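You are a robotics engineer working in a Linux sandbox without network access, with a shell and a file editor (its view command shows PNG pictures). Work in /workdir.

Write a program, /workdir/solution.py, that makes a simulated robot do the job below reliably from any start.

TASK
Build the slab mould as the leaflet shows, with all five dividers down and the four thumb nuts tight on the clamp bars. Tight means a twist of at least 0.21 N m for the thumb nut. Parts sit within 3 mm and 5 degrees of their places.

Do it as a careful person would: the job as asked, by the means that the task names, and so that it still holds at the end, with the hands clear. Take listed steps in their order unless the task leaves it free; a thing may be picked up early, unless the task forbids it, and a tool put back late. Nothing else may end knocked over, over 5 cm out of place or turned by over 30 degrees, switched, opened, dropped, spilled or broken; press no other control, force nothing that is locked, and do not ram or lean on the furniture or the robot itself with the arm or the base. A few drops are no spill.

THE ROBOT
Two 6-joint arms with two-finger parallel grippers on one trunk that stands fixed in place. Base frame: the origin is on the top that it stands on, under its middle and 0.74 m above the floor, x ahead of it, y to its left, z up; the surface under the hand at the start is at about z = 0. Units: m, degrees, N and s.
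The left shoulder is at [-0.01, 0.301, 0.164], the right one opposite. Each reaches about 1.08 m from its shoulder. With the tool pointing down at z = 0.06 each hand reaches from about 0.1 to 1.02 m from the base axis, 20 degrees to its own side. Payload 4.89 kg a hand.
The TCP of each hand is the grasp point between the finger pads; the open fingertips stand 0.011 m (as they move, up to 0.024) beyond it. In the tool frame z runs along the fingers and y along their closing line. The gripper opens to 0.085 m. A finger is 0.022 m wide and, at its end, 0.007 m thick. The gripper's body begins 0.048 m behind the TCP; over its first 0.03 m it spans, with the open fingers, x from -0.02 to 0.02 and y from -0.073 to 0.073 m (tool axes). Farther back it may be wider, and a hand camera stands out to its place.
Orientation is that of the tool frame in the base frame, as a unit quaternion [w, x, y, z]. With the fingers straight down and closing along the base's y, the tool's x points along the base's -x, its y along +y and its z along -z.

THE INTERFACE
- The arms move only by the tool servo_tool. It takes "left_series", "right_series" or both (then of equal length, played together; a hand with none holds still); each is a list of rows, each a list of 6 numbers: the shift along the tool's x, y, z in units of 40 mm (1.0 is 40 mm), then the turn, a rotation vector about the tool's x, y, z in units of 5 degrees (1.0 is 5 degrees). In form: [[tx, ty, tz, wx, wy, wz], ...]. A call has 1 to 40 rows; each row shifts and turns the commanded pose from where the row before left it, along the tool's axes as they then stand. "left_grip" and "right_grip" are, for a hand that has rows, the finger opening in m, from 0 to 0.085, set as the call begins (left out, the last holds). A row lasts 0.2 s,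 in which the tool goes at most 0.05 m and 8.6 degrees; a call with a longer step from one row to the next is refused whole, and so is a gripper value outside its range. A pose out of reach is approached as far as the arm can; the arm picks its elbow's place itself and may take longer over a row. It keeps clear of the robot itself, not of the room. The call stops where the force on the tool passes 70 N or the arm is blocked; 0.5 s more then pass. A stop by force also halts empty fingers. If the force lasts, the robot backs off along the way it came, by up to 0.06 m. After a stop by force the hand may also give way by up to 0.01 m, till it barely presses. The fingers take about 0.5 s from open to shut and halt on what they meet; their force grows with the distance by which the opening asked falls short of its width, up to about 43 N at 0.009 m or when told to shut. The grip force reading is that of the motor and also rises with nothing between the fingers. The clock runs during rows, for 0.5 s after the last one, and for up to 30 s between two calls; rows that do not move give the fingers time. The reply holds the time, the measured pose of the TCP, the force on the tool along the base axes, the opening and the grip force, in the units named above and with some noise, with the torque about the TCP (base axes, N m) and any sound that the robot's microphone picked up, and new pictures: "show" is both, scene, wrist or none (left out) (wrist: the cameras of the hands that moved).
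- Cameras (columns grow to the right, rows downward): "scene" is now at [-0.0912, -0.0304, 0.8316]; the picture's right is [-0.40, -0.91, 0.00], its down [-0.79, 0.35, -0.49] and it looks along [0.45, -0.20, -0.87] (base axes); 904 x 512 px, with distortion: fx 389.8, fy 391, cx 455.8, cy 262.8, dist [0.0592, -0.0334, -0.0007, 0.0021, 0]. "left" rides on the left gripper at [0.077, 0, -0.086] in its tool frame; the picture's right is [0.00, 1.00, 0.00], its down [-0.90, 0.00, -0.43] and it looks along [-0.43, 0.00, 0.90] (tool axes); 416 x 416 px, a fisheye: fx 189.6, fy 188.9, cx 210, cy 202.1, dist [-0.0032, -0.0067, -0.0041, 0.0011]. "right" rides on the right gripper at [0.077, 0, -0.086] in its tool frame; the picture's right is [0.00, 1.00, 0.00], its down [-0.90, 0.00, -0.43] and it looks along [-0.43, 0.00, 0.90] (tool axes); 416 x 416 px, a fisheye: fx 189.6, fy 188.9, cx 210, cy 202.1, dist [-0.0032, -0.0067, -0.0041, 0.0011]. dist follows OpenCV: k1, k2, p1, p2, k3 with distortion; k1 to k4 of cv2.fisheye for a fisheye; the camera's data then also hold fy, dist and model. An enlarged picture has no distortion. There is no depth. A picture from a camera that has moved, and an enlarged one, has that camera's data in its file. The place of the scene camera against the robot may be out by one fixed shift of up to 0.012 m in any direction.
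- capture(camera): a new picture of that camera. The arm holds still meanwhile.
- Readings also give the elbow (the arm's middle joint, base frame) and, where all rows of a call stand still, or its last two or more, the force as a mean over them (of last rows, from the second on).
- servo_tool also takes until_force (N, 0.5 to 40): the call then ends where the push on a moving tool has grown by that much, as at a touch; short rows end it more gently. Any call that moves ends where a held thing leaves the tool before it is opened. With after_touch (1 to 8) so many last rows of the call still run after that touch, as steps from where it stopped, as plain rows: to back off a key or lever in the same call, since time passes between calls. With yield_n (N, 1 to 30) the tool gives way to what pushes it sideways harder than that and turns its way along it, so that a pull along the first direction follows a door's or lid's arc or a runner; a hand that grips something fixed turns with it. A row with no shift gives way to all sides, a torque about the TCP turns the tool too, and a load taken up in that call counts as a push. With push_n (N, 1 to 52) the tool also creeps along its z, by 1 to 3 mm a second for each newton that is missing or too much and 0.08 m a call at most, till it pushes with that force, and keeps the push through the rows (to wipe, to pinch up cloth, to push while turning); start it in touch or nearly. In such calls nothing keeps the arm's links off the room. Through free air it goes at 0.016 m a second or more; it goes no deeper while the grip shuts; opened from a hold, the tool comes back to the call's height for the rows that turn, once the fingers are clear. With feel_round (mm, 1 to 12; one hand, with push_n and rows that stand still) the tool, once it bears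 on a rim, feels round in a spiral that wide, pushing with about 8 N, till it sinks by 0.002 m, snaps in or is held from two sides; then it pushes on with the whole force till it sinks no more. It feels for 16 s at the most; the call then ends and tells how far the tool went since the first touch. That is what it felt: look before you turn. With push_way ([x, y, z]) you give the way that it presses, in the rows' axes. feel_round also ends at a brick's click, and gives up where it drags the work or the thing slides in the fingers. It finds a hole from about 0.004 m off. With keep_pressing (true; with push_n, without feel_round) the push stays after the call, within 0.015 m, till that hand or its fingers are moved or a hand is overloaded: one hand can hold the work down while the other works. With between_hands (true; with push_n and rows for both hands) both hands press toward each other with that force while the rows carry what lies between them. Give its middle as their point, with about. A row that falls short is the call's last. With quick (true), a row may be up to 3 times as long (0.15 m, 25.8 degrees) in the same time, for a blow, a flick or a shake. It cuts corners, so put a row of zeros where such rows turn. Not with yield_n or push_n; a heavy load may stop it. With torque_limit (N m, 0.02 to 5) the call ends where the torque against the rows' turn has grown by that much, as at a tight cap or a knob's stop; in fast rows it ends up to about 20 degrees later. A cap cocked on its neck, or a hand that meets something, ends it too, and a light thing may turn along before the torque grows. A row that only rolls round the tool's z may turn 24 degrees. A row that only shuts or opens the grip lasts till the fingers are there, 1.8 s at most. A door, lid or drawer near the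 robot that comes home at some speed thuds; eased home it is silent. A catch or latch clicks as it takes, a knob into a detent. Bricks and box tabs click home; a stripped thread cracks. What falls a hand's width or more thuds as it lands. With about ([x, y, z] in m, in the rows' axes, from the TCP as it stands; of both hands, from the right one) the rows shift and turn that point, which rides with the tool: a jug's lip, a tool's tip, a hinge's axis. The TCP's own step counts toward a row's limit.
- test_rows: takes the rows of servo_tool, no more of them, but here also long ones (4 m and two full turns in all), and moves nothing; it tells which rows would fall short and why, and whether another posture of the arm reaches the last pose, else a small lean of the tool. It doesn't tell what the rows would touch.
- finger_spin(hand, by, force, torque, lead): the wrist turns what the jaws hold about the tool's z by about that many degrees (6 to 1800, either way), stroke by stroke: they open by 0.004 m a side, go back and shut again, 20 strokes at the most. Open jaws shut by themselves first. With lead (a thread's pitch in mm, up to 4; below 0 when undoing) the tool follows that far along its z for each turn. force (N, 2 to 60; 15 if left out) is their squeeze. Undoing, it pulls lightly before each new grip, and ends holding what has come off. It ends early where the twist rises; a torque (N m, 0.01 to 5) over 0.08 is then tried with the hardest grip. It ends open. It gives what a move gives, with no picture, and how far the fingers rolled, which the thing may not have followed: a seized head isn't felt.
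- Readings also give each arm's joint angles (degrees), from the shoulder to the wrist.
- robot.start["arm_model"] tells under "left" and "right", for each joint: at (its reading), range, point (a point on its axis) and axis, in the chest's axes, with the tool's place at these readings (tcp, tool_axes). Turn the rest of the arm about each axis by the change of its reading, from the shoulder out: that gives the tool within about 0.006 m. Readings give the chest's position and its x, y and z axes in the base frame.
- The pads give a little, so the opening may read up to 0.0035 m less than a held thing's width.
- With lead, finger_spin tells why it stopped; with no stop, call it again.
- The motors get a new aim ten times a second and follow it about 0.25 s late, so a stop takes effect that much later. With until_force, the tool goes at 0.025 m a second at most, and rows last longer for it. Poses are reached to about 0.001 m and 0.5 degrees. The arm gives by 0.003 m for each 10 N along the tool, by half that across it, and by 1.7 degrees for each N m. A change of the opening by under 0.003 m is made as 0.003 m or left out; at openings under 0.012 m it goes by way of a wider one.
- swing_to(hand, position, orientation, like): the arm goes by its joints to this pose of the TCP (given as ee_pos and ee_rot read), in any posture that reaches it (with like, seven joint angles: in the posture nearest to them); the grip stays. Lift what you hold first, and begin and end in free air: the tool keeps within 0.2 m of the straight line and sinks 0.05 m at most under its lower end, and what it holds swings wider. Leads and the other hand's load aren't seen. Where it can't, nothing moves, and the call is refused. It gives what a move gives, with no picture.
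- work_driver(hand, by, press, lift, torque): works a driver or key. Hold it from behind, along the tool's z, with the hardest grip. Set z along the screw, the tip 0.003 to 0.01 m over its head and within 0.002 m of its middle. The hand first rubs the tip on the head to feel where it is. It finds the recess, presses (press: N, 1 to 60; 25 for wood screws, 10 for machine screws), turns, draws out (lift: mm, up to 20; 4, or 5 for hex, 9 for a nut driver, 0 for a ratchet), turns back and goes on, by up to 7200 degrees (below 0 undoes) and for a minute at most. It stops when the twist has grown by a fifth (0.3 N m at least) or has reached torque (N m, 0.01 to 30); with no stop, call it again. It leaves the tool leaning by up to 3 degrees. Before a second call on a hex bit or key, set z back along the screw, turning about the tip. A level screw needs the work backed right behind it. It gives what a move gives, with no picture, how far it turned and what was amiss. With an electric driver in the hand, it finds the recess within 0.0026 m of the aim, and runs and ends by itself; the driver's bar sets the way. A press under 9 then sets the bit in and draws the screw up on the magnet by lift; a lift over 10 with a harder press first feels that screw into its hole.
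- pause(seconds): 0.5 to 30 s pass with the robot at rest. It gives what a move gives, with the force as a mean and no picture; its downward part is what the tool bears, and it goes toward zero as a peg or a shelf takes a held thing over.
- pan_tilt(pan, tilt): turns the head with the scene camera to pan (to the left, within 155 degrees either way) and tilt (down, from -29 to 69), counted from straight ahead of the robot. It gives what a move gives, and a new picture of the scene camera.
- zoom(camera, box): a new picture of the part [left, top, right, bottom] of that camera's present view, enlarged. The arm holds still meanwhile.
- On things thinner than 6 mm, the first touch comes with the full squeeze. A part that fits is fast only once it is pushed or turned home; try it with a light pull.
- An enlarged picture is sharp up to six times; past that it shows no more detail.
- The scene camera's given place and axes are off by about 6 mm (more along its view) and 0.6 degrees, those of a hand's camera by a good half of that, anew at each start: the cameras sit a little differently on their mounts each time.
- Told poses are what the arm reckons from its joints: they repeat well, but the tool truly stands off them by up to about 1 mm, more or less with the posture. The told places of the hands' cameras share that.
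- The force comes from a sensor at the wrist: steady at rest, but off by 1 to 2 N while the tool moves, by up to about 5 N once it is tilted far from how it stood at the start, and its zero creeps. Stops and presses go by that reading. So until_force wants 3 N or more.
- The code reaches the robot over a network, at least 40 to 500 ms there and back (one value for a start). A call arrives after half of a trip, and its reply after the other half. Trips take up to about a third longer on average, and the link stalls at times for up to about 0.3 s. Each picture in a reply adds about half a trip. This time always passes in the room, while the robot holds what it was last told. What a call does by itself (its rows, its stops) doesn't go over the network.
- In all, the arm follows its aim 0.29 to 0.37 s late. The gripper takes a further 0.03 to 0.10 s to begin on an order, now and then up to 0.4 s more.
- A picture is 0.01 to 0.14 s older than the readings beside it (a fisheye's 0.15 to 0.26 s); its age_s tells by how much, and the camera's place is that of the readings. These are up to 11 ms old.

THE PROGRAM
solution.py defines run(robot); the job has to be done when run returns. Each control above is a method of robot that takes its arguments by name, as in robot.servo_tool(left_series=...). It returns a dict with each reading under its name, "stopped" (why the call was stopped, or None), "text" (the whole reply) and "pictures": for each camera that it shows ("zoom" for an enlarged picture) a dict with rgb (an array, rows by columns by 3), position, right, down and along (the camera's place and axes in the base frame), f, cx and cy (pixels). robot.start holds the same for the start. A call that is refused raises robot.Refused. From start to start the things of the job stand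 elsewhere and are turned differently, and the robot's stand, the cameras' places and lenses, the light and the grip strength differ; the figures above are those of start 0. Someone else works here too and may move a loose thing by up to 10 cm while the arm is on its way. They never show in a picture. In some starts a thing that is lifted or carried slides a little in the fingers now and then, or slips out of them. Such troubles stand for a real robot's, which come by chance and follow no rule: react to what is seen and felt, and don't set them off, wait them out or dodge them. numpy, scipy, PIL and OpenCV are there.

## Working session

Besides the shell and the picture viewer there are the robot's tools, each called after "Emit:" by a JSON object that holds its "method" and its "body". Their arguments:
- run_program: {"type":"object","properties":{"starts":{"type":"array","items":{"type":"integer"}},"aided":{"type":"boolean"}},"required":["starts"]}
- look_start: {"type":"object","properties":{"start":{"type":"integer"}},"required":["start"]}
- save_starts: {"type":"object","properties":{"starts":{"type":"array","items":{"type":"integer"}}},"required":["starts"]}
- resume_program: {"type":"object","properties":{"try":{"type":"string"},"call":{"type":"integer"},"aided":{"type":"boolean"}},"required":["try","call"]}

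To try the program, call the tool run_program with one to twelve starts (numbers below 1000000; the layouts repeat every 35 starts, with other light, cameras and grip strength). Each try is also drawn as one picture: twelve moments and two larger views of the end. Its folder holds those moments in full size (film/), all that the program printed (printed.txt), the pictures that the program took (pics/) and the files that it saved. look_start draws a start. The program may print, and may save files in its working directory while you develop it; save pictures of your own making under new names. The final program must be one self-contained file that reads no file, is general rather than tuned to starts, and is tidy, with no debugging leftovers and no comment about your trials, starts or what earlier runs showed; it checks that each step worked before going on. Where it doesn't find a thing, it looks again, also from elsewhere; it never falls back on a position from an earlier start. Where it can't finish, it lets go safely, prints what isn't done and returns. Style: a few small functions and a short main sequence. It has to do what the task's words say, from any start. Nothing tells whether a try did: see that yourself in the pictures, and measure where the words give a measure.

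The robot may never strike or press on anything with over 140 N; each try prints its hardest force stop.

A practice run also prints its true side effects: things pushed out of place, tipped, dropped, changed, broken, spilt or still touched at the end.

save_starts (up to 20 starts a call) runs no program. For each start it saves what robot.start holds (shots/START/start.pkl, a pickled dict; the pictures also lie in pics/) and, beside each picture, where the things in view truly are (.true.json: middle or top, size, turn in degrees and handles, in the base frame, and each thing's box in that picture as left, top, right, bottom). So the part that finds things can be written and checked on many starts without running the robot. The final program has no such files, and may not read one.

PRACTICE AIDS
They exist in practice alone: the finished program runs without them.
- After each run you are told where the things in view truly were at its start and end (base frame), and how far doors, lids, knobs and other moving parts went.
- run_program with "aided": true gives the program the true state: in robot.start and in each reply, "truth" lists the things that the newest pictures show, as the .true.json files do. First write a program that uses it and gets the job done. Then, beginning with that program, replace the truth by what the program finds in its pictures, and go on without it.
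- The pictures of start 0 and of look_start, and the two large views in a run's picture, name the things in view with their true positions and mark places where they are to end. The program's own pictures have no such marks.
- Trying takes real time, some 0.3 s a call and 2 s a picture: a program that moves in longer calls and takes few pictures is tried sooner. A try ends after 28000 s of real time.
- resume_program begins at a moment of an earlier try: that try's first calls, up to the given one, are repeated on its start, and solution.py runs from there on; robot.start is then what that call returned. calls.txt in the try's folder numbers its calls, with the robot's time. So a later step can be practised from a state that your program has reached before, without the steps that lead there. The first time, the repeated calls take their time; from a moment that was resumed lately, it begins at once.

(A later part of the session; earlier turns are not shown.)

```bash
cd /workdir; wc -l src/*.py; cat src/10_parts.py src/15_body.py src/20_fit.py
```

```text
   164 src/10_parts.py
   112 src/15_body.py
   170 src/20_fit.py
   128 src/25_find.py
   167 src/27_fallen.py
   101 src/30_arm.py
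   162 src/35_bench.py
   215 src/40_plan.py
    82 src/45_look.py
   431 src/50_job.py
   169 src/55_recover.py
   104 src/60_main.py
  2005 total
"""Build the slab mould: side boards, end boards, dividers, clamp bars, thumb nuts.

Lengths are in metres and angles in degrees. A pose is a 4 x 4 matrix in the robot's base frame. A part's own
frame lies in the middle of its underside, x along it and z up. A hand's frame is its tool frame turned so that
z points up when the fingers point down; its camera then sits on the -x side.
"""
import itertools
from collections import namedtuple
from contextlib import suppress
from functools import cached_property

import cv2
import numpy as np
from numpy.linalg import inv, norm
from scipy.ndimage import distance_transform_edt
from scipy.optimize import linear_sum_assignment
from scipy.spatial.transform import Rotation

MM = 1e-3


# ---------------------------------------------------------------- poses

def pose(x=0., y=0., z=0., yaw=0., pitch=0., roll=0.):
    (ca, cb, cc), (sa, sb, sc) = np.cos(np.radians([yaw, pitch, roll])), np.sin(np.radians([yaw, pitch, roll]))
    return np.array([[ca * cb, ca * sb * sc - sa * cc, ca * sb * cc + sa * sc, x],
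                     [sa * cb, sa * sb * sc + ca * cc, sa * sb * cc - ca * sc, y],
                     [-sb, cb * sc, cb * cc, z],
                     [0., 0., 0., 1.]])


def frame(axes, origin):
    T = np.eye(4)
    T[:3, :3], T[:3, 3] = axes, origin
    return T


def apply(T, points):
    return np.asarray(points) @ T[:3, :3].T + T[:3, 3]


def raised(T, dz):
    return pose(z=dz) @ T


def yaw_of(T):
    return np.degrees(np.arctan2(T[1, 0], T[0, 0]))


def tilt_of(T):
    return np.degrees(np.arccos(np.clip(T[2, 2], -1, 1)))


def wrap(angle, period=360):
    return (angle + period / 2) % period - period / 2


def gap(A, B):
    """Distance and angle between two poses."""
    return norm(A[:3, 3] - B[:3, 3]), np.degrees(Rotation.from_matrix(A[:3, :3].T @ B[:3, :3]).magnitude())


# ---------------------------------------------------------------- the parts

def strokes(corners, step=7, closed=True):
    """A polygon (mm) cut into short strokes of five points each (m)."""
    corners, out = np.array(corners, float), []
    for a, b in zip(corners, np.roll(corners, -1, 0) if closed else corners[1:]):
        n = max(1, round(norm(b - a) / step))
        out += [a + (b - a) * ((i + np.linspace(.2, .8, 5)) / n)[:, None] for i in range(n)]
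    return np.array(out) * MM


def ring(x, y, z, radius, count=12):
    turn = (np.arange(count)[:, None] + np.linspace(.2, .8, 5)) * 2 * np.pi / count
    return np.stack([x + radius * np.cos(turn), y + radius * np.sin(turn), z + 0 * turn], -1) * MM


def top_face(length, width, z, grooves=()):
    """Outline of a top face with grooves (x, width, depth) in its +y side."""
    x, y = length / 2, width / 2
    corners = [(x, -y, z), (-x, -y, z), (-x, 0, z), (-x, y, z)]
    for at, wide, deep in grooves:
        a, b = at - wide / 2, at + wide / 2
        corners += [(a, y, z), (a, y - deep, z), (b, y - deep, z), (b, y, z)]
    return strokes(corners + [(x, y, z), (x, 0, z)])


def inner_face(length, width, grooves):
    """The edges of a board's grooves and of its foot, on its +y side."""
    y, walls = width / 2, [at + s * wide / 2 for at, wide, _ in grooves for s in (-1, 1)]
    return np.concatenate([strokes([(x, y, 0), (x, y, 50)], 10, False) for x in walls]
                          + [strokes([(-length / 2, y, 0), (length / 2, y, 0)], 14, False)])


def divider_top(length, slots=()):
    """The upper edge of a divider, whose corners are chamfered."""
    stops = [2 - length / 2, *(x + side for x in slots for side in (-4.3, 4.3)), length / 2 - 2]
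    return ([strokes([(a, y, 44), (b, y, 44)], closed=False) for a, b in zip(stops[::2], stops[1::2]) for y in (-1.5, 1.5)]
            + [strokes([(x, -1.5, 42), (x, 1.5, 42)], 1.5, closed=False) for x in (-length / 2, length / 2)])


class Kind:
    """A kind of part: how many there are, their size, their tint and the edges by which they are known."""

    def __init__(self, name, count, size, tint, edges, foot=0):
        self.name, self.count, self.tint, self.edges = name, count, tint, np.concatenate(edges)
        self.size, self.foot = np.array(size) * MM, foot * MM
        self.length, self.width, self.height = self.size
        self.standing = self

    def box(self, T):
        return T @ pose(z=self.height / 2), self.size / 2


class Fallen(Kind):
    """A kind of part as it lies when it has fallen over. step is the pose in its frame that a quarter turn makes level,
    and righted the kind that it then is."""

    def __init__(self, righted, size, step):
        super().__init__(righted.name, 0, size / MM, righted.tint, [righted.edges])
        self.righted, self.step, self.standing = righted, step, righted.standing


SIDE_GROOVES = [(-123, 13.6, 4.8), (-58.5, 4.6, 3.8), (0, 4.6, 3.8), (58.5, 4.6, 3.8), (123, 13.6, 4.8)]
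END_GROOVES = [(-28, 4.6, 3.8), (28, 4.6, 3.8)]
BASE = Kind("base", 1, (300, 232, 16), "pale", [top_face(299.3, 231.3, 16)])
SIDE = Kind("side board", 2, (286, 26, 50), "wood",
            [top_face(286, 26, 50, SIDE_GROOVES), ring(-123, -2, 50, 4.8), ring(123, -2, 50, 4.8)])
END = Kind("end board", 2, (176, 12, 50), "wood", [top_face(176, 12, 50, END_GROOVES)])
LONG = Kind("long divider", 2, (240, 3, 44), "pale", divider_top(240, (-58.5, 0, 58.5)), foot=6)
CROSS = Kind("cross divider", 3, (174, 3, 44), "blue", divider_top(174), foot=6)
BAR = Kind("clamp bar", 2, (226, 24, 12), "brown", [top_face(226, 24, 12), ring(-99, 0, 12, 4.8), ring(99, 0, 12, 4.8)])
NUT = Kind("thumb nut", 4, (30, 30, 17), "dark", [ring(0, 0, 17, 14.6, 24), ring(0, 0, 17, 4.6, 16)])
ORDER = (SIDE, END, LONG, CROSS, BAR, NUT)
MARKS = {SIDE: np.r_[SIDE.edges, inner_face(286, 26, SIDE_GROOVES)], END: np.r_[END.edges, inner_face(176, 12, END_GROOVES)]}

LYING = {kind: Fallen(kind, kind.size[[0, 2, 1]], pose(0, -kind.height / 2, kind.width / 2, roll=-90)) for kind in ORDER[:-1]}
KNOB = .011    # the height of the middle of a nut's knob
NUT_ON_SIDE = Fallen(NUT, NUT.size[::-1], pose(-KNOB, 0, .015, pitch=90))
NUT_ON_HEAD = Fallen(NUT_ON_SIDE, NUT.size, pose(-.015, 0, NUT.height - KNOB, pitch=90))
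SLOTS = {LONG: [(x, 0, .033) for x in (-.0585, 0, .0585)], CROSS: [(x, 0, .011) for x in (-.028, .028)]}
STUD_TOP, RIM = .092, .066
LEAD, TWIST = 1.25, .3    # the studs' pitch in mm, and the N m to which the nuts are tightened
STUDS = np.array([(x, y, 0.) for x in (-.123, .123) for y in (-.099, .099)])
SEATS = {SIDE: [pose(0, -.097, .016), pose(0, .097, .016, 180)],
         END: [pose(-.123, 0, .016, -90), pose(.123, 0, .016, 90)],
         LONG: [pose(0, y, .016) for y in (-.028, .028)],
         CROSS: [pose(x, 0, .016, 90) for x in (0, -.0585, .0585)],
         BAR: [pose(x, 0, RIM, 90) for x in (-.123, .123)],
         NUT: [pose(x, y, .078) for x, y, _ in STUDS]}


class Part:
    def __init__(self, kind, T):
        self.kind, self.pose = kind, T
        self.slot = None    # which of its kind's seats it has taken
        self.seat = None    # its pose on the base, once it is built in

    @property
    def box(self):
        return self.kind.box(self.pose)


# ---------------------------------------------------------------- the robot's body as balls

TIP = 25 * MM    # how far nearly shut fingers reach below the hand's origin
PAD = 9.4 * MM    # half the width of a finger's pad
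EYE = np.array([-.077, 0, .086])    # the camera in the hand's frame
NO_LOAD = np.empty((0, 4))
POLE = np.array([(0, 0, .04, .052)] + [(-.22 * max(0, z - .1), 0, z, .032) for z in np.arange(.09, .7, .04)]
                + [(-.1, 0, .82, .1)])


def shortening(opening):
    """How much less far the fingers reach when they are open."""
    return .012 * (opening / .085) ** 2.5


def hand_balls(opening):
    """Balls (x, y, z, radius) that fill the gripper, in the hand's frame; the last two are its camera."""
    w, up = opening / 2 / MM, shortening(opening) / MM
    finger = [(x, w + 3.5, up - 20.5, 4.5) for x in (-7, 0, 7)]
    finger += [(x, w + 6.5, up + z, 7.5) for x in (-5, 5) for z in (-12, 0, 12)]
    finger += [(x, y, z, 13) for x in (-6, 6) for y, z in ((w + 20, up + 27), (w / 2 + 36, 50), (w / 5 + 49, 71))]
    finger += [(x, w * .7 + 7, 40, 14) for x in (-9, 9)]
    rest = [(0, 0, 76, 36), (0, 0, 110, 46), (0, 0, 150, 46), (0, 0, 195, 48), (0, 0, 242, 58),
            (-83, 0, 104, 22), (-55, 0, 125, 22)]
    return np.array([(x, s * y, z, r) for s in (-1, 1) for x, y, z, r in finger] + rest) * MM


def part_balls(kind, margin=.005):
    """Balls that fill a part and a margin round it, in its own frame."""
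    r = max(kind.width / 2, .008)
    xs = np.linspace(-1, 1, 1 + int(kind.length / .032) * 2) * (kind.length / 2 - r)
    zs = (.008, kind.height - .008) if kind.height > .02 else (kind.height / 2,)
    return np.array([(x, 0, z, r + margin) for x in xs for z in zs])


def carried(T, balls):
    """Balls of a moving frame at each of its poses."""
    T = np.asarray(T)
    centres = balls[:, :3] @ np.swapaxes(T[..., :3, :3], -1, -2) + T[..., None, :3, 3]
    return np.concatenate([centres, balls[:, 3:] + 0 * centres[..., :1]], -1)


def ball_overlap(a, b):
    """How deep two sets of balls cut into each other, for each pose."""
    square = (a[..., None, :3] ** 2).sum(-1) + (b[..., None, :, :3] ** 2).sum(-1)
    apart = np.sqrt(abs(square - 2 * a[..., :3] @ np.swapaxes(b[..., :3], -1, -2)))
    return (a[..., None, 3] + b[..., None, :, 3] - apart).max((-1, -2))


def box_overlap(balls, boxes):
    """How deep balls cut into boxes (pose, half size), for each pose."""
    deepest = np.full(len(balls), -1.)
    low, high = (balls[..., :3] - balls[..., 3:]).min(0), (balls[..., :3] + balls[..., 3:]).max(0)
    for T, half in boxes:
        extent = abs(T[:3, :3]) @ half + .05
        near = balls[:, ((low < T[:3, 3] + extent) & (high > T[:3, 3] - extent)).all(1)]
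        out = abs((near[..., :3] - T[:3, 3]) @ T[:3, :3]) - half
        apart = np.sqrt((np.maximum(out, 0) ** 2).sum(-1)) + np.minimum(out.max(-1), 0)
        deepest = np.maximum(deepest, (near[..., 3] - apart).max(-1, initial=-1))
    return deepest


class Linkage:
    """Where an arm's links are for given poses of its hand, with the elbow up."""

    def __init__(self, shoulder):
        self.shoulder, self.sign = shoulder, -np.sign(shoulder[1])
        self.column = np.array([(*shoulder - [0, 0, drop], .086) for drop in (0, .05, .1, .15)])

    def heading(self, hands):
        wrist = hands[..., :3, 3] + .242 * hands[..., :3, 2] - self.shoulder
        aside = np.arcsin(np.minimum(1, .127 / norm(wrist[..., :2], axis=-1)))
        return np.degrees(np.arctan2(wrist[..., 1], wrist[..., 0]) - self.sign * aside)

    def twist(self, hands):
        """How far the hand is turned against the arm."""
        return wrap(np.degrees(np.arctan2(hands[..., 1, 0], hands[..., 0, 0])) - self.heading(hands))

    def links(self, hands):
        """Balls of the wrist, of the forearm and of the upper arm, and how far each pose is out of range."""
        turn = np.radians(self.heading(hands))
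        ahead = np.stack([np.cos(turn), np.sin(turn), 0 * turn], 1)
        aside = self.sign * np.cross([0, 0, 1], ahead)
        wrist = hands[:, :3, 3] + .242 * hands[:, :3, 2]
        pin = self.sign * np.cross(aside, hands[:, :3, 2])
        pin /= norm(pin, axis=1)[:, None] + 1e-9
        corner = wrist - .1 * pin
        end = corner - .127 * aside
        span = norm(end - self.shoulder, axis=1)
        rise = (np.arctan2(end[:, 2] - self.shoulder[2], ((end - self.shoulder) * ahead).sum(1))
                + np.arccos(np.clip((.425 ** 2 + span ** 2 - .392 ** 2) / (.85 * span), -1, 1)))
        upper = ahead * np.cos(rise)[:, None] + np.outer(np.sin(rise), [0, 0, 1])
        elbow, top = self.shoulder + .425 * upper, self.shoulder + .137 * aside
        roll = np.degrees(np.arccos(np.clip((pin * hands[:, :3, 0]).sum(1), -1, 1)))
        excess = np.max([span - .808, .125 - span, .165 - norm((wrist - self.shoulder)[:, :2], axis=1),
                         (roll - 168) * 2 * MM], 0)
        groups = ([(wrist - .05 * pin, .05), (corner, .058), (corner - .045 * aside, .058), (end + .04 * aside, .058)],
                  [(end + (elbow - end) * s, .062 + .015 * s) for s in np.linspace(0, 1, 7)],
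                  [(top + upper * s, .088) for s in (0, .03, .06, .1, .15, .22, .32, .425)])
        return *[np.stack([np.c_[c, r + 0 * span] for c, r in group], 1) for group in groups], excess

    def balls(self, hands, opening, load=NO_LOAD):
        """The balls of load, hand and arm at each pose, and how far the arm there is in its own way."""
        hands = np.asarray(hands)
        wrist, forearm, upper, excess = self.links(hands)
        outer = np.concatenate([carried(hands, np.r_[load, hand_balls(opening)]), wrist], 1)
        every = np.concatenate([outer, forearm, upper], 1)
        every[:, -8:-6, 3] += 3 * MM    # the shoulder passes low over the table
        return every, np.max([excess, ball_overlap(outer, upper) + .008, ball_overlap(outer, self.column) + .008,
                              ball_overlap(every, POLE) + .005], 0)


# ---------------------------------------------------------------- fitting edges in a picture

def camera_pose(picture):
    axes = np.array([picture["right"], picture["down"], picture["along"]]).T
    return frame(Rotation.from_matrix(axes).as_matrix(), picture["position"])


def hidden(eye, points, boxes):
    """Which points lie behind one of the boxes (pose, half size), seen from the eye."""
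    out = np.zeros(len(points), bool)
    for T, half in boxes:
        start, half = apply(inv(T), eye), half - .4 * MM
        way = apply(inv(T), points) - start + 1e-12
        a, b = (-half - start) / way, (half - start) / way
        enter, leave = np.minimum(a, b).max(1), np.maximum(a, b).min(1)
        out |= (enter < leave) & (enter < 1) & (leave > 0)
    return out


class View:
    """A picture of a hand camera, with the pose of the hand and the balls of the robot that may block it."""

    def __init__(self, picture, arm):
        self.lens, self.arm, self.rgb = picture, arm, picture["rgb"]
        self.hand = frame((camera_pose(picture) @ inv(arm.bracket))[:3, :3], arm.pose[:3, 3])
        self.told = self.hand @ arm.bracket
        self.body = np.concatenate([arm.body(), arm.other.body(), POLE[:3]])
        self.image = cv2.GaussianBlur(255 * (self.rgb.astype(np.float32) / 255 + .02) ** .7, (0, 0), .6)

    @property
    def camera(self):
        return self.told @ self.arm.mount

    @cached_property
    def clear(self):
        """The pixels that show something other than the robot."""
        lens, size = self.lens, self.rgb.shape[1::-1]
        u, v = np.meshgrid(*[np.arange(1.5, n, 4) for n in size])
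        x, y = (u - lens["cx"]) / lens["f"], (v - lens["cy"]) / lens.get("fy", lens["f"])
        r = np.hypot(x, y) + 1e-9
        off = r if lens.get("model") == "fisheye" else np.arctan(r)
        rays = np.stack([x / r * np.sin(off), y / r * np.sin(off), np.cos(off)], -1)
        balls = carried(inv(self.told), self.body)
        balls = balls[norm(balls[:, :3], axis=1) > balls[:, 3] + .03]
        blocked = (rays @ balls[:, :3].T > np.sqrt((balls[:, :3] ** 2).sum(1) - balls[:, 3] ** 2)).any(-1)
        return np.pad(cv2.resize(np.float32(blocked | (off > 1.05)), size)[2:-2, 2:-2] < .3, 2)

    @cached_property
    def tints(self):
        """For each tint, how strongly each pixel shows it, with the grey table as the measure."""
        colour = np.log(cv2.GaussianBlur(self.rgb.astype(np.float32), (0, 0), .7) + 10)
        table = self.from_above(colour, pose(.38, self.told[1, 3]), .01, 32).reshape(-1, 3)
        table = table[table[:, 1] >= np.nanpercentile(table[:, 1], 15)]
        table = table[np.argsort(table[:, 0] - table[:, 2])[len(table) // 10:len(table) * 4 // 10 + 1]]
        red, light, blue = np.moveaxis(colour - table.mean(0), -1, 0)
        warm = red - blue
        return {"pale": 3 * light - 3 * np.minimum(abs(warm - .18), .6),
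                "white": (3 * light + 1) * (abs(warm - .18) < .33),
                "wood": np.clip(5 * warm - .8, 0, 1) * np.clip(2.5 + 3 * light, .8, 4),
                "brown": np.clip(7 * (red - light), 0, 2.2) * np.clip(3 * light + 4.5, 0, 1),
                "blue": np.clip(-5 * warm - .3, 0, 1) * np.clip(3 + 2 * light, 1, 4),
                "dark": -2.5 * light - 4 * np.maximum(abs(warm - .15) - .4, 0),
                "coloured": np.float32((abs(warm - .03) > .33) & (light > -1.1))}

    def pixels(self, points):
        """Pixels of points in the camera's frame."""
        lens, (x, y, z) = self.lens, np.moveaxis(points, -1, 0)
        if lens.get("model") == "fisheye":
            r = np.hypot(x, y) + 1e-12
            t = np.arctan2(r, z)
            scale = np.where(t < 1.1, t * np.polyval([*lens["dist"][::-1], 1], t * t), 9) / r
        else:
            scale = 1 / np.maximum(z, 1e-3)
        return np.stack([lens["f"] * x * scale + lens["cx"], lens.get("fy", lens["f"]) * y * scale + lens["cy"]], -1)

    def project(self, points):
        return self.pixels(apply(inv(self.camera), points))

    def sample(self, image, points):
        """The image's values where it shows the points; NaN where those are out of sight."""
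        u, v = np.clip(np.round(self.project(points)), 0, np.array(self.rgb.shape[1::-1]) - 1).astype(int).T
        return np.where(self.clear[v, u], image[v, u], np.nan)

    def sees(self, points, boxes=()):
        return (self.sample(self.clear, points) == 1) & ~hidden(self.camera[:3, 3], points, boxes)

    def from_above(self, image, T, cell, count):
        """The image laid on the x-y plane of T, count cells to each side; NaN where that is out of sight."""
        x, y = np.meshgrid(*[np.arange(-count, count + 1) * cell] * 2)
        uv = np.float32(self.project(apply(T, np.stack([x, y, 0 * x], -1))))
        plan = cv2.remap(image, uv, None, cv2.INTER_LINEAR)
        plan[cv2.remap(np.uint8(self.clear), uv, None, cv2.INTER_NEAREST) == 0] = np.nan
        return plan

    def contrast(self, uv, reach):
        """Normals of strokes (pixels), steps across them and the colour change at each step."""
        along = uv[:, -1] - uv[:, 0]
        normal = along[:, ::-1] * [1, -1] / (norm(along, axis=1)[:, None] + 1e-9)
        steps = np.arange(-np.ceil(reach) - 1, np.ceil(reach) + 1.1, .5)
        grid = (uv[:, :, None] + normal[:, None, None] * steps[:, None]).astype(np.float32)
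        colour = cv2.remap(self.image, grid.reshape(-1, len(steps), 2), None, cv2.INTER_CUBIC,
                           borderMode=cv2.BORDER_REPLICATE).reshape(len(uv), 5, len(steps), 3).mean(1)
        return normal, steps[1:-1], norm(colour[:, 2:] - colour[:, :-2], axis=2)

    def nearest_edges(self, uv, reach):
        """For strokes (pixels): the edge point that lies across each, its normal, and whether there is one."""
        normal, steps, change = self.contrast(uv, reach)
        a, b, c = change[:, :-2], change[:, 1:-1], change[:, 2:]
        worth = (b >= a) * (b > c) * (b > 4) * np.sqrt(b) * np.exp(-1.5 * (steps[1:-1] / reach) ** 2)
        best = np.arange(len(uv)), worth.argmax(1)
        a, b, c = a[best], b[best], c[best]
        shift = steps[1:-1][best[1]] + .25 * np.clip((a - c) / (a - 2 * b + c - 1e-6), -2, 2)
        return uv[:, 2] + normal * shift[:, None], normal, worth[best] > 0


def refine(looks, spread, reaches, start=None):
    """Robust least squares on edges. A look is a view with a function from the unknowns to strokes in its camera's
    frame. Returns the unknowns and, for each stroke, whether it ends up on an edge."""
    spread = np.array(spread, float)
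    x = np.zeros(len(spread)) if start is None else start / spread
    for reach in reaches:
        found = [view.nearest_edges(view.pixels(model(x * spread)), reach) for view, model in looks]
        there = np.concatenate([f[2] for f in found])

        def misses(at):
            return np.concatenate([((view.pixels(model(at * spread)[:, 2]) - point) * normal).sum(1)
                                   for (view, model), (point, normal, _) in zip(looks, found)])
        miss = misses(x)
        slope = np.array([(misses(x + e * 1e-3) - miss) * 1e3 for e in np.eye(len(x))]).T
        there &= abs(slope).max(1) < 1e3
        step, scale = np.zeros(len(x)), max(.5, reach / 3)
        for _ in range(6):
            weight = there / (1 + ((miss + slope @ step) / scale) ** 2) / scale ** 2
            step = -np.linalg.solve(slope.T @ (slope * weight[:, None]) + np.eye(len(x)), slope.T @ (weight * miss) + x)
        x = x + step
    return x * spread, there & (abs(miss + slope @ step) < 1.2)


def sweep(view, model, spans):
    """Try a grid of the unknowns within their spans and return the point with the most edge under the strokes."""
    uv = view.pixels(model(np.zeros(len(spans))))
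    flow = np.array([(view.pixels(model(e * 1e-3)[:, 2]) - uv[:, 2]) * 1e3 for e in np.diag(spans)])
    keep = abs(flow).max((0, 2)) < 1e3
    uv, flow = uv[keep], flow[:, keep]
    normal, steps, change = view.contrast(uv, min(70, norm(flow, axis=2).sum(0).max()))
    flow = (flow * normal).sum(2)
    counts = np.clip(np.ceil(np.percentile(abs(flow), 98, axis=1) / 1.2), 0, 18).astype(int)
    grid = np.array(list(itertools.product(*[np.arange(-n, n + 1) / max(n, 1) for n in counts])), np.float32)
    worth = cv2.blur(change / (change + 25), (3, 1))
    index = np.clip((grid @ flow.astype(np.float32) - np.float32(steps[0])) * 2 + .5, 0, len(steps) - 1).astype(int)
    score = worth[np.arange(len(uv)), index].sum(1) - .3 * (grid ** 2).sum(1)
    return grid[score.argmax()] * spans


def fit(views, edges, T, spread, boxes=(), search=None, reaches=(6, 4, 2, 2)):
    """Pose near T that lays the edges on the pictures, and the share of them that is borne out. spread says how far
    each of x, y, z, yaw, pitch and roll may be out; search gives spans to be tried through first."""
    names, looks = list(spread), []
    for view in views:
        shown = edges[view.sees(apply(T, edges[:, 2]), boxes)]
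        if len(shown) >= 6:
            looks.append((view, lambda x, shown=shown, start=inv(view.camera) @ T:
                          apply(start @ pose(**dict(zip(names, x))), shown)))
    if not looks:
        return T, 0.
    start = sweep(*looks[0], np.array([search.get(name, 0.) for name in names])) if search else None
    x, good = refine(looks, list(spread.values()), (3, 2, 2) if search else reaches, start)
    return T @ pose(**dict(zip(names, x))), good.mean()
```

```bash
cd /workdir; cat src/50_job.py
```

```text
# ---------------------------------------------------------------- taking and leaving parts

def inspect(bench, grip):
    """Look closely at a part from above its grip, and from higher up if it is not there."""
    arm, part, hand = grip.arm, grip.part, grip.part.pose @ grip.hand
    go(bench, arm, hand @ pose(z=LOOK), then=[hand], grip=LOOK_OPENING)
    if not (bench.refresh(arm.look(), part)
            or any(bench.refresh(view, part) for view in peek(bench, arm, [hand @ pose(z=z) for z in (.22, .15)]))):
        bench.parts.remove(part)
        bench.mistakes.append(part.pose)
        raise Trouble(f"a {part.kind.name} is not where it was seen")


def straddle(bench, grip):
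    """Bring the open fingers down on both sides of a part. Returns the picture from there."""
    arm, hand = grip.arm, grip.part.pose @ grip.hand
    if gap(arm.aim, hand @ pose(z=LOOK))[0] > .01 or gap(arm.aim, hand)[1] > 5:
        go(bench, arm, hand @ pose(z=LOOK), then=[hand])
    travel(arm, [hand @ pose(z=.04)], grip=grip.opening, rest=1)
    arm.move(hand @ pose(z=-.008 * (grip.part.kind.height < THIN)), until_force=6)
    view = arm.look()
    if (view.hand - hand)[2, 3] > .003:
        bench.bumps += [(view.hand @ pose(0, s * (grip.opening / 2 + .004), -TIP - .005), np.full(3, .005)) for s in (-1, 1)]
        raise Trouble(f"the fingers met something beside a {grip.part.kind.name}")
    return view


def pinch(grip):
    grip.arm.grip(0)
    if not grip.arm.feels(grip.part.kind):
        grip.arm.grip(max(grip.opening, grip.arm.opening + .007))
        raise Trouble(f"the fingers did not close on a {grip.part.kind.name}")
    return grip.arm.look()


def lift(arm):
    """Lift a part from between its neighbours, stopping if it snags."""
    travel(arm, [arm.aim @ pose(z=LOOK)], until_force=12)


def take(bench, grip, errand):
    """Grip a part, lift it clear and do the errand with it."""
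    arm, part, before = grip.arm, grip.part, grip.part.pose
    view = straddle(bench, grip)
    if part not in bench.lost and not (bench.confirm(view, part, .003, .45 if part.kind.foot else .65)
                                       and gap(part.pose, before)[0] < .005):
        raise Trouble(f"a {part.kind.name} has moved")
    x, _, z = (inv(view.hand) @ part.pose)[:3, 3]
    view = pinch(grip)
    arm.held, arm.hold, arm.errand = part, frame(grip.hold[:3, :3], (x, grip.hold[1, 3], z)), errand
    if part.kind is NUT:
        arm.hold = inv(view.hand) @ held_nut(arm, view)[0]
    lift(arm)
    errand()


def let_go(arm, opening):
    """Open the fingers and draw back to where the hand can look."""
    arm.grip(opening)
    arm.held = arm.errand = None
    travel(arm, [arm.aim @ pose(z=.045)])
    travel(arm, [arm.aim @ pose(z=LOOK - .045)], grip=LOOK_OPENING)


def height_over(arm, T):
    return (arm.pose @ arm.hold - T)[2, 3]


def sink(arm, T, force):
    """Lower the held part to a little under the height of a pose. Returns whether it was stopped."""
    stop = arm.move(raised(arm.aim, -height_over(arm, T) - .004), until_force=force)
    arm.look()
    if not arm.feels(arm.held.kind):
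        raise Trouble(f"a {arm.held.kind.name} has left the fingers")
    return bool(stop)


# ---------------------------------------------------------------- making room

def touch_down(bench, arm, T):
    """Carry the held part to a place on the table and press it flat there."""
    go(bench, arm, over(T) @ inv(arm.hold), then=[T @ inv(arm.hold)])
    travel(arm, [raised(T, .05) @ inv(arm.hold)])
    sink(arm, raised(T, -.012), 8)


def set_down(bench, grip, T):
    """Stand the held part on the table."""
    touch_down(bench, grip.arm, T)
    bench.put(grip.part, T)
    if grip.part.kind.foot:    # a divider is steadied between nearly shut fingers till it has stopped rocking
        grip.arm.follow([grip.arm.aim] * 10, grip=grip.part.kind.width + .003)
    let_go(grip.arm, grip.part.kind.width + .014)


def free_spots(bench, grip, keep_out=(), suits=lambda T: True):
    """Places on the table to which a grip can take its part, the roomy and near ones first."""
    part, yaws = grip.part, (yaw_of(grip.part.pose @ grip.hand @ grip.hold), *range(0, 360, 30))
    for room, step in ((.033, .05), (.016, .03)):
        spots = np.array([pose(x, y, 0, yaw) for x in np.arange(.15, .65, step) for y in np.arange(-.9, .39, step) for yaw in yaws])
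        spots = spots[bench.overlap(carried(spots, part_balls(part.kind, room)), bench.boxes(part) + list(keep_out)) < 0]
        costs = site_costs(bench, grip.arm, part, spots @ inv(grip.hold))[0] if len(spots) else np.empty(0)
        order = np.argsort(costs + 2 * norm((spots - part.pose)[:, :2, 3], axis=1))
        spots = spots[order[costs[order] < 1]]
        spots = spots[np.sort(np.unique(spots[:, :2, 3], axis=0, return_index=True)[1])]
        yield from (T for T in itertools.islice(filter(suits, spots[:60]), 12) if carrying_cost(bench, grip, T) < 1.5)


def put_aside(bench, grip):
    """Stand the held part on the table where it can be gripped afresh."""
    def handy(T):
        return any(other.cost < 1.5 for other in easy_grips(bench, Part(grip.part.kind, T), bench.arms))
    grip.arm.hold, grip.part.pose = grip.hold, grip.arm.aim @ pose(z=-LOOK) @ grip.hold
    T = next(free_spots(bench, grip._replace(hand=inv(grip.hold)), suits=handy), None)
    if T is None:
        raise NoWay(f"no room to put a {grip.part.kind.name} down")
    set_down(bench, grip, T)


def move_aside(bench, part, **wishes):
    """Take a loose part to a roomy place. Returns whether there was a way to."""
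    def choice(arms):
        return next(((grip, T) for arm in arms for grip in easy_grips(bench, part, [arm])[:3]
                     for T in free_spots(bench, grip, **wishes)), (None, None))
    grip, T = choice(sorted(bench.arms, key=lambda arm: polar(arm, part.pose)[0]))
    if grip:
        inspect(bench, grip)
        grip, T = choice([grip.arm])
    if grip:
        take(bench, grip, lambda: set_down(bench, grip, T))
    return bool(grip)


def relay(bench, part):
    """Move a part to where one of the arms can take it on to its seat. Returns whether there was a way to."""
    def serves(T):
        before, part.pose = part.pose, T
        cost = best_plan(bench, [part], bench.open_slots(part.kind), bench.arms, upright=True).cost
        part.pose = before
        return cost < TOO_RISKY
    return move_aside(bench, part, suits=serves)


def cramping(bench, bases):
    """For poses of the base: by how much the mould would be too near the robot for the arms to turn and reach."""
    points = carried(bases, np.c_[np.r_[STUDS, STUDS * [1, 0, 1]], np.zeros(8)])[..., :2]
    limits = [((0, 0), .12)] + [(arm.linkage.shoulder[:2] + offset, radius) for arm in bench.arms
                                for offset, radius in (((0, 0), .215), ((.165, -.035 * arm.linkage.sign), .074))]
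    return sum(np.maximum(radius - norm(points - centre, axis=-1).min(-1), 0) for centre, radius in limits)


def slides(bench, movable):
    """Less cramped poses to which the mould can slide, the best first, as (way, movable parts that lie in it)."""
    base = bench.base.pose
    outline = np.c_[BASE.edges[::2, 2] * [1, 1, .5], np.full(len(BASE.edges[::2]), .012)]
    steps = np.array(list(itertools.product(np.arange(-.06, .25, .015), np.arange(-.1, .45, .02), range(-90, 91, 15))))
    goals = np.array([pose(x, y) @ base @ pose(yaw=yaw) for x, y, yaw in steps])
    gains = cramping(bench, base) - cramping(bench, goals)
    feet = np.array([POLE[0]] + [arm.linkage.column[-1] for arm in bench.arms])

    def meets(poses, boxes):
        balls = carried([base, *poses], outline)
        depths = [box_overlap(balls, [box]) for box in boxes] + [bench.overlap(balls, []), ball_overlap(balls, feet)]
        return np.any([depth[1:] > max(0, depth[0] + MM) for depth in depths], 0)
    order = np.argsort(norm(steps * [1, 1, .002], axis=1) - 20 * gains)
    goals = goals[order[gains[order] >= min(.008, cramping(bench, base))]]
    for goal in goals[~meets(goals, bench.surroundings(*movable))]:
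        way = between(base, goal, .015, 5)
        if not meets(way, bench.surroundings(*movable)).any():
            yield way, [part for part in movable if meets(way, [part.box]).any()]


def slide(bench, grip, goal):
    """Drag the mould by a side board to a pose."""
    arm, handle, before = grip.arm, grip.part.seat @ grip.hand, bench.base.pose
    way = [T @ handle for T in between(before, goal)]
    go(bench, arm, before @ handle @ pose(z=LOOK), then=[before @ handle, *way], grip=LOOK_OPENING)
    if not bench.track_mould(arm.look()) or gap(before, bench.base.pose)[0] > .006:
        raise Trouble("the mould is not where it was")
    straddle(bench, grip)
    pinch(grip)
    handle = inv(bench.base.pose) @ arm.aim
    arm.follow([T @ handle for T in between(bench.base.pose, goal, .008, 2)], until_force=35)
    moved = arm.pose @ inv(handle)
    bench.move_base(pose(*moved[:2, 3], 0, yaw_of(moved)))
    let_go(arm, grip.opening)
    bench.track_mould(arm.look())


def make_room(bench, urgent):
    """Slide a mould that stands too near the robot away from it; only if that ends the squeeze, unless it is
    urgent. Returns whether anything was moved."""
    base = bench.base.pose
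    if cramping(bench, base) < (.001 if urgent else .008) or not bench.built(SIDE):
        return False
    handles = sorted((grip for part in bench.built(SIDE) for grip in easy_grips(bench, part, bench.arms)[:12]),
                     key=lambda grip: grip.cost)
    near = min(bench.arms, key=lambda arm: polar(arm, base)[0])

    def can_drag(grip, T):
        bench.move_base(T)
        cost = site_costs(bench, grip.arm, grip.part, [grip.part.pose @ grip.hand])[0][0]
        bench.move_base(base)
        return cost < 1.5 and (grip.arm is near or cramping(bench, T) < cramping(bench, base) + .01)
    for movable in [bench.loose(NUT)] + bool(urgent) * [[part for part in bench.loose() if not part.kind.foot]]:
        for way, blocking in itertools.islice(slides(bench, movable), 30):
            if not urgent and cramping(bench, way[-1]) > .004:
                break
            grip = next((grip for grip in handles if all(can_drag(grip, T) for T in way[::-3])), None)
            if grip and not blocking:
                slide(bench, grip, way[-1])
                return True
            if grip and move_aside(bench, blocking[0], keep_out=[BASE.box(T) for T in way]):
                return True
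    return False


# ---------------------------------------------------------------- building parts in

def stripe_end(view, start, end, flanked):
    """The point between start and end at which a divider's upper edge fades, and how sharply it does."""
    points = np.linspace(start, end, 300)
    aside = np.outer([-3.8, -1.3, -1, 0, 1, 1.3, 3.8], view.hand[:3, 1] * MM)
    colour = cv2.remap(view.image, np.float32(view.project(points[:, None] + aside)), None, cv2.INTER_LINEAR,
                       borderMode=cv2.BORDER_REPLICATE)
    colour = cv2.blur(colour, (1, 7))
    middle = colour[:, 1:6].mean(1)
    contrast = norm(flanked * colour[:, ::6] - middle[:, None], axis=2).min(1)
    drop = np.minimum(contrast[:-8] - contrast[8:], norm(middle[:-8] - middle[8:], axis=1)) / (contrast[:-8] + 40)
    return points[drop.argmax() + 4], drop.max()


def held_divider(arm, view):
    """A held divider's pose: its height from where it passes between the pads, the rest from its near end."""
    kind = arm.held.kind
    T, share = fit([view], kind.edges, view.hand @ arm.hold, dict(y=.0005, yaw=.1), reaches=(2, 2))
    end = np.array([-np.sign(arm.hold[0, 0]) * kind.length / 2, 0, kind.height])
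    a, b = apply(inv(view.hand) @ T, [end, end * [0, 0, 1]])
    pad, up = apply(view.hand, a + (b - a) * (-PAD - a[0]) / (b - a)[0]), view.hand[:3, 2]
    found, _ = stripe_end(arm.zoom(view, pad), pad - .015 * up, pad + .004 * up, False)
    if norm(found - pad) > .002:
        T = pose(*found - pad) @ T
    corner, out = apply(T, end - [0, 0, .002]), T[:3, 0] * np.sign(end[0])
    if view.sees([corner])[0]:
        found, sharpness = stripe_end(arm.zoom(view, corner), corner - .014 * out, corner + .014 * out, True)
        T = pose(*(found - corner) * (sharpness > .2)) @ T
    return T, max(share, .6)


def held_nut(arm, view):
    return fit([view], NUT.edges, view.hand @ arm.hold, dict(x=.005, y=.001), search=dict(x=.008))


def held_solid(arm, view):
    """A held board's or bar's pose; its height and lean are changed only where it has clearly slid."""
    kind, T = arm.held.kind, view.hand @ arm.hold
    at_end = abs(kind.edges[..., 0]).min(1) > kind.length / 2 - .1 * MM
    edges = np.repeat(kind.edges, 1 + 2 * at_end * (kind is END), 0)
    spread = dict(x=.003, y=.0005, yaw=.3)
    best, share = fit([view], edges, T, spread, reaches=(3, 2, 2))
    for free, gain in ((dict(z=.004), .08), (dict(z=.004, pitch=3), .15)):
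        if share < 1 - gain:
            S, better = max((fit([view], edges, T @ pose(x * MM, 0, z * MM), {**spread, **free})
                             for x in (0, -4, 4) for z in (0, -5, -10)), key=lambda f: f[1] - 2 * gap(f[0], T)[0])
            if better > share + gain:
                best, share = S, better
    return best, share


def measure_hold(arm, view):
    kind = arm.held.kind
    T, share = (held_nut if kind is NUT else held_divider if kind.foot else held_solid)(arm, view)
    if share < .6 or kind is NUT and gap(T, view.hand @ arm.hold)[0] > .0015:
        raise Trouble(f"the {kind.name} is not in the fingers as it was")
    arm.held.pose, arm.hold = T, inv(view.hand) @ T


def target(bench, kind, seat):
    """A seat's pose, shifted as the boards that are to guide the part's ends are shifted."""
    T, guides = bench.base.pose @ seat, bench.built({END: SIDE, LONG: END, CROSS: SIDE}.get(kind, BASE))
    if not guides:
        return T
    ends = []
    for end in (seat @ pose(-kind.length / 2), seat @ pose(kind.length / 2)):
        guide = min(guides, key=lambda part: gap(part.seat, end)[0])
        ends.append((inv(T) @ guide.pose @ inv(SEATS[guide.kind][guide.slot]) @ end)[:2, 3])
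    return T @ pose(*np.mean(ends, 0), yaw=np.degrees((ends[1] - ends[0])[1] / kind.length))


def nudge(arm, hand, goal):
    """The step, out of those that the motors can make, that brings the held part's ends nearest to their goal."""
    head = pose(*hand[:3, 3], arm.readings["head pan, tilt"][0])
    need = inv(head) @ goal @ inv(hand @ arm.hold) @ head
    steps = np.r_[need[:3, 3] / MM, 2 * Rotation.from_matrix(need[:3, :3]).as_euler("ZYX", degrees=True)]
    ends = [(s * arm.held.kind.length / 2, 0, 0) for s in (-1, 1)]
    near = [np.zeros(6)] + [np.round(steps) + (x, y, 0, yaw, 0, 0) for x, y, yaw in itertools.product((-1, 0, 1), repeat=3)]
    moves = [head @ pose(*step[:3] * MM, *step[3:] / 2) @ inv(head) for step in near]
    misses = [norm((apply(move @ hand @ arm.hold, ends) - apply(goal, ends)) * [1, 1, .2], axis=1).max() for move in moves]
    return None if misses[0] < max(.6 * MM, min(misses) + .25 * MM) and abs(steps[4:]).max() < 1 else moves[np.argmin(misses[1:]) + 1]


def line_up(bench, arm, seat, height):
    """Look from beside the seat, then bring the held part's underside to a height right over it."""
    above = raised(seat, STUD_TOP + .016 - seat[2, 3])
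    places = sorted((above @ pose(y=y) for y in (-.04, .04)), key=lambda T: norm(T[:2, 3])) + [above]
    hands = bench.base.pose @ places @ inv(arm.hold)
    costs = np.maximum(risk(bench, arm, hands, arm.opening, arm.load, arm.held, others=arm.other.body()), 1)
    travel(arm, [hands[np.argmin(costs + [0, .1, 1])]])
    view = arm.look()
    measure_hold(arm, view)
    if not bench.track_mould(view, [arm.held.box]):
        raise Trouble("the mould is not where it was")
    goal = raised(target(bench, arm.held.kind, seat), height - seat[2, 3])
    for _ in range(3):
        move = nudge(arm, view.hand, goal)
        if move is None:
            return
        travel(arm, [move @ arm.aim])
        view = arm.look()


def wiggle(arm, along, across, drift=0.):
    """Circle the held part while pressing it lightly down, so that it finds its way in. The loop's middle lies
    off by the drift along the part."""
    part = arm.aim @ arm.hold @ pose(drift)
    loop = [pose(along * np.cos(8 * s), across * np.sin(8 * s), -.002 * s - .0005) for s in np.linspace(0, 1, 24)]
    arm.follow([part @ T @ inv(arm.hold) for T in loop + [pose(z=-z * MM) for z in (2.5, 3, 4, 4, 4, 4)]])


def tipping(arm):
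    """The torque at the wrist's sensor that lifts the held part's -x end."""
    torque = arm.reading("moment") - np.cross(.125 * arm.aim[:3, 2], arm.reading("wrist_force"))
    return torque @ (arm.aim @ arm.hold)[:3, 1]


def lower_in(bench, arm, seat):
    """Lower the held part into its grooves or over its studs, till it goes no further."""
    kind = arm.held.kind
    grooved = kind not in (SIDE, BAR)
    entry = pose(z=RIM if grooved else STUD_TOP)
    line_up(bench, arm, seat, entry[2, 3] + .005)
    weight, balance = arm.reading("mean force")[2], tipping(arm)
    stopped = sink(arm, entry, 6)
    for radius in (.0015, .003, None):
        if not stopped and arm.reading("mean force")[2] < weight + 1.2:
            break
        if not radius:
            raise Trouble(f"a {kind.name} does not find its way in")
        free_end = np.sign(tipping(arm) - balance) * (abs(tipping(arm) - balance) > .06)
        wiggle(arm, *(MM, radius + .5 * MM, 1.2 * MM * free_end) if grooved else (radius, radius))
        stopped = arm.follow([arm.aim] * 2)
    for force, slack in ((7, .0025), (12, .0025), (18, .012)):
        sink(arm, seat, force)
        if height_over(arm, seat) < slack:
            return
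        wiggle(arm, .0015, .0015)
    raise Trouble(f"a {kind.name} does not go down")


def start_nut(bench, arm, seat):
    """Set the held nut on the tip of its stud."""
    top = pose(z=STUD_TOP)
    line_up(bench, arm, seat, STUD_TOP + .005)
    sink(arm, raised(top, -.005), 4)
    for search in ({}, dict(feel_round=3)):
        arm.follow([arm.aim] * 5, push_n=8, **search)
        if height_over(arm, top) < -.004:
            return
    raise Trouble("a thumb nut does not find its stud")


def spin_tight(arm):
    """Spin the nut between the fingers down. Returns whether it took the full twist."""
    for _ in range(9):
        arm.readings.update(arm.robot.finger_spin(hand=arm.side, by=1800, lead=LEAD, torque=TWIST))
        arm.aim = arm.pose
        if arm.readings["stopped"]:
            return "rose to the torque" in arm.readings["stopped"]
    return False


def press_home(arm, part):
    """Press on a built part with shut fingers, from a little above it. Returns how much too high it stands."""
    def excess():
        tips = apply(arm.pose, [(x, y, .0013 - TIP) for x in (-.011, .011) for y in (-.007, .007)])
        return tips[:, 2].min() - part.pose[2, 3] - part.kind.height
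    travel(arm, [arm.aim @ pose(y=.0035)], grip=0, rest=2)
    for force in (8, 20):
        arm.move(raised(arm.aim, -excess() - .006), until_force=force)
        arm.follow([arm.aim])
        found = excess()
        if found < .002:
            break
    return found


def secure(bench, plan, hand):
    """Tighten a part if it is a nut, then feel whether it is down."""
    arm, part = plan.grip.arm, plan.grip.part
    if gap(arm.aim, hand)[0] > .01:
        go(bench, arm, hand @ pose(z=LOOK), then=[hand], grip=plan.opening)
    if part.kind is NUT:
        travel(arm, [raised(hand, .003)], until_force=8)
    tight = part.kind is not NUT or spin_tight(arm)
    travel(arm, [raised(arm.aim if part.kind is NUT else hand, .035)])
    excess = press_home(arm, part)
    if not (tight and abs(excess) < .0025):
        if tight or excess < -.0025 or bench.setbacks > 1:
            arm.errand = None
            bench.lose(part)
        raise Trouble(f"a {part.kind.name} does not sit as it should")
    arm.errand = None
    travel(arm, [raised(arm.aim, .01), raised(arm.aim, .01) @ pose(z=LOOK - .03)], grip=LOOK_OPENING)
    bench.track_mould(arm.look())


def build_in(bench, plan):
    """Take the held part to its seat and see that it sits there."""
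    arm, part = plan.grip.arm, plan.grip.part
    seat = SEATS[part.kind][plan.slot] @ pose(yaw=plan.turn)
    hands = [bench.base.pose @ seat @ pose(yaw=turn) @ inv(arm.hold) for turn in ((0, -50, -100, -150) if part.kind is NUT else (0,))]
    go(bench, arm, bench.base.pose @ over(seat) @ inv(arm.hold), then=hands)
    arm.errand = lambda: put_aside(bench, plan.grip)
    (start_nut if part.kind is NUT else lower_in)(bench, arm, seat)
    part.slot, part.seat, part.pose = plan.slot, seat, bench.base.pose @ seat
    arm.grip(plan.opening)
    hand = arm.aim
    arm.held, arm.errand = None, lambda: secure(bench, plan, hand)
    arm.errand()
```

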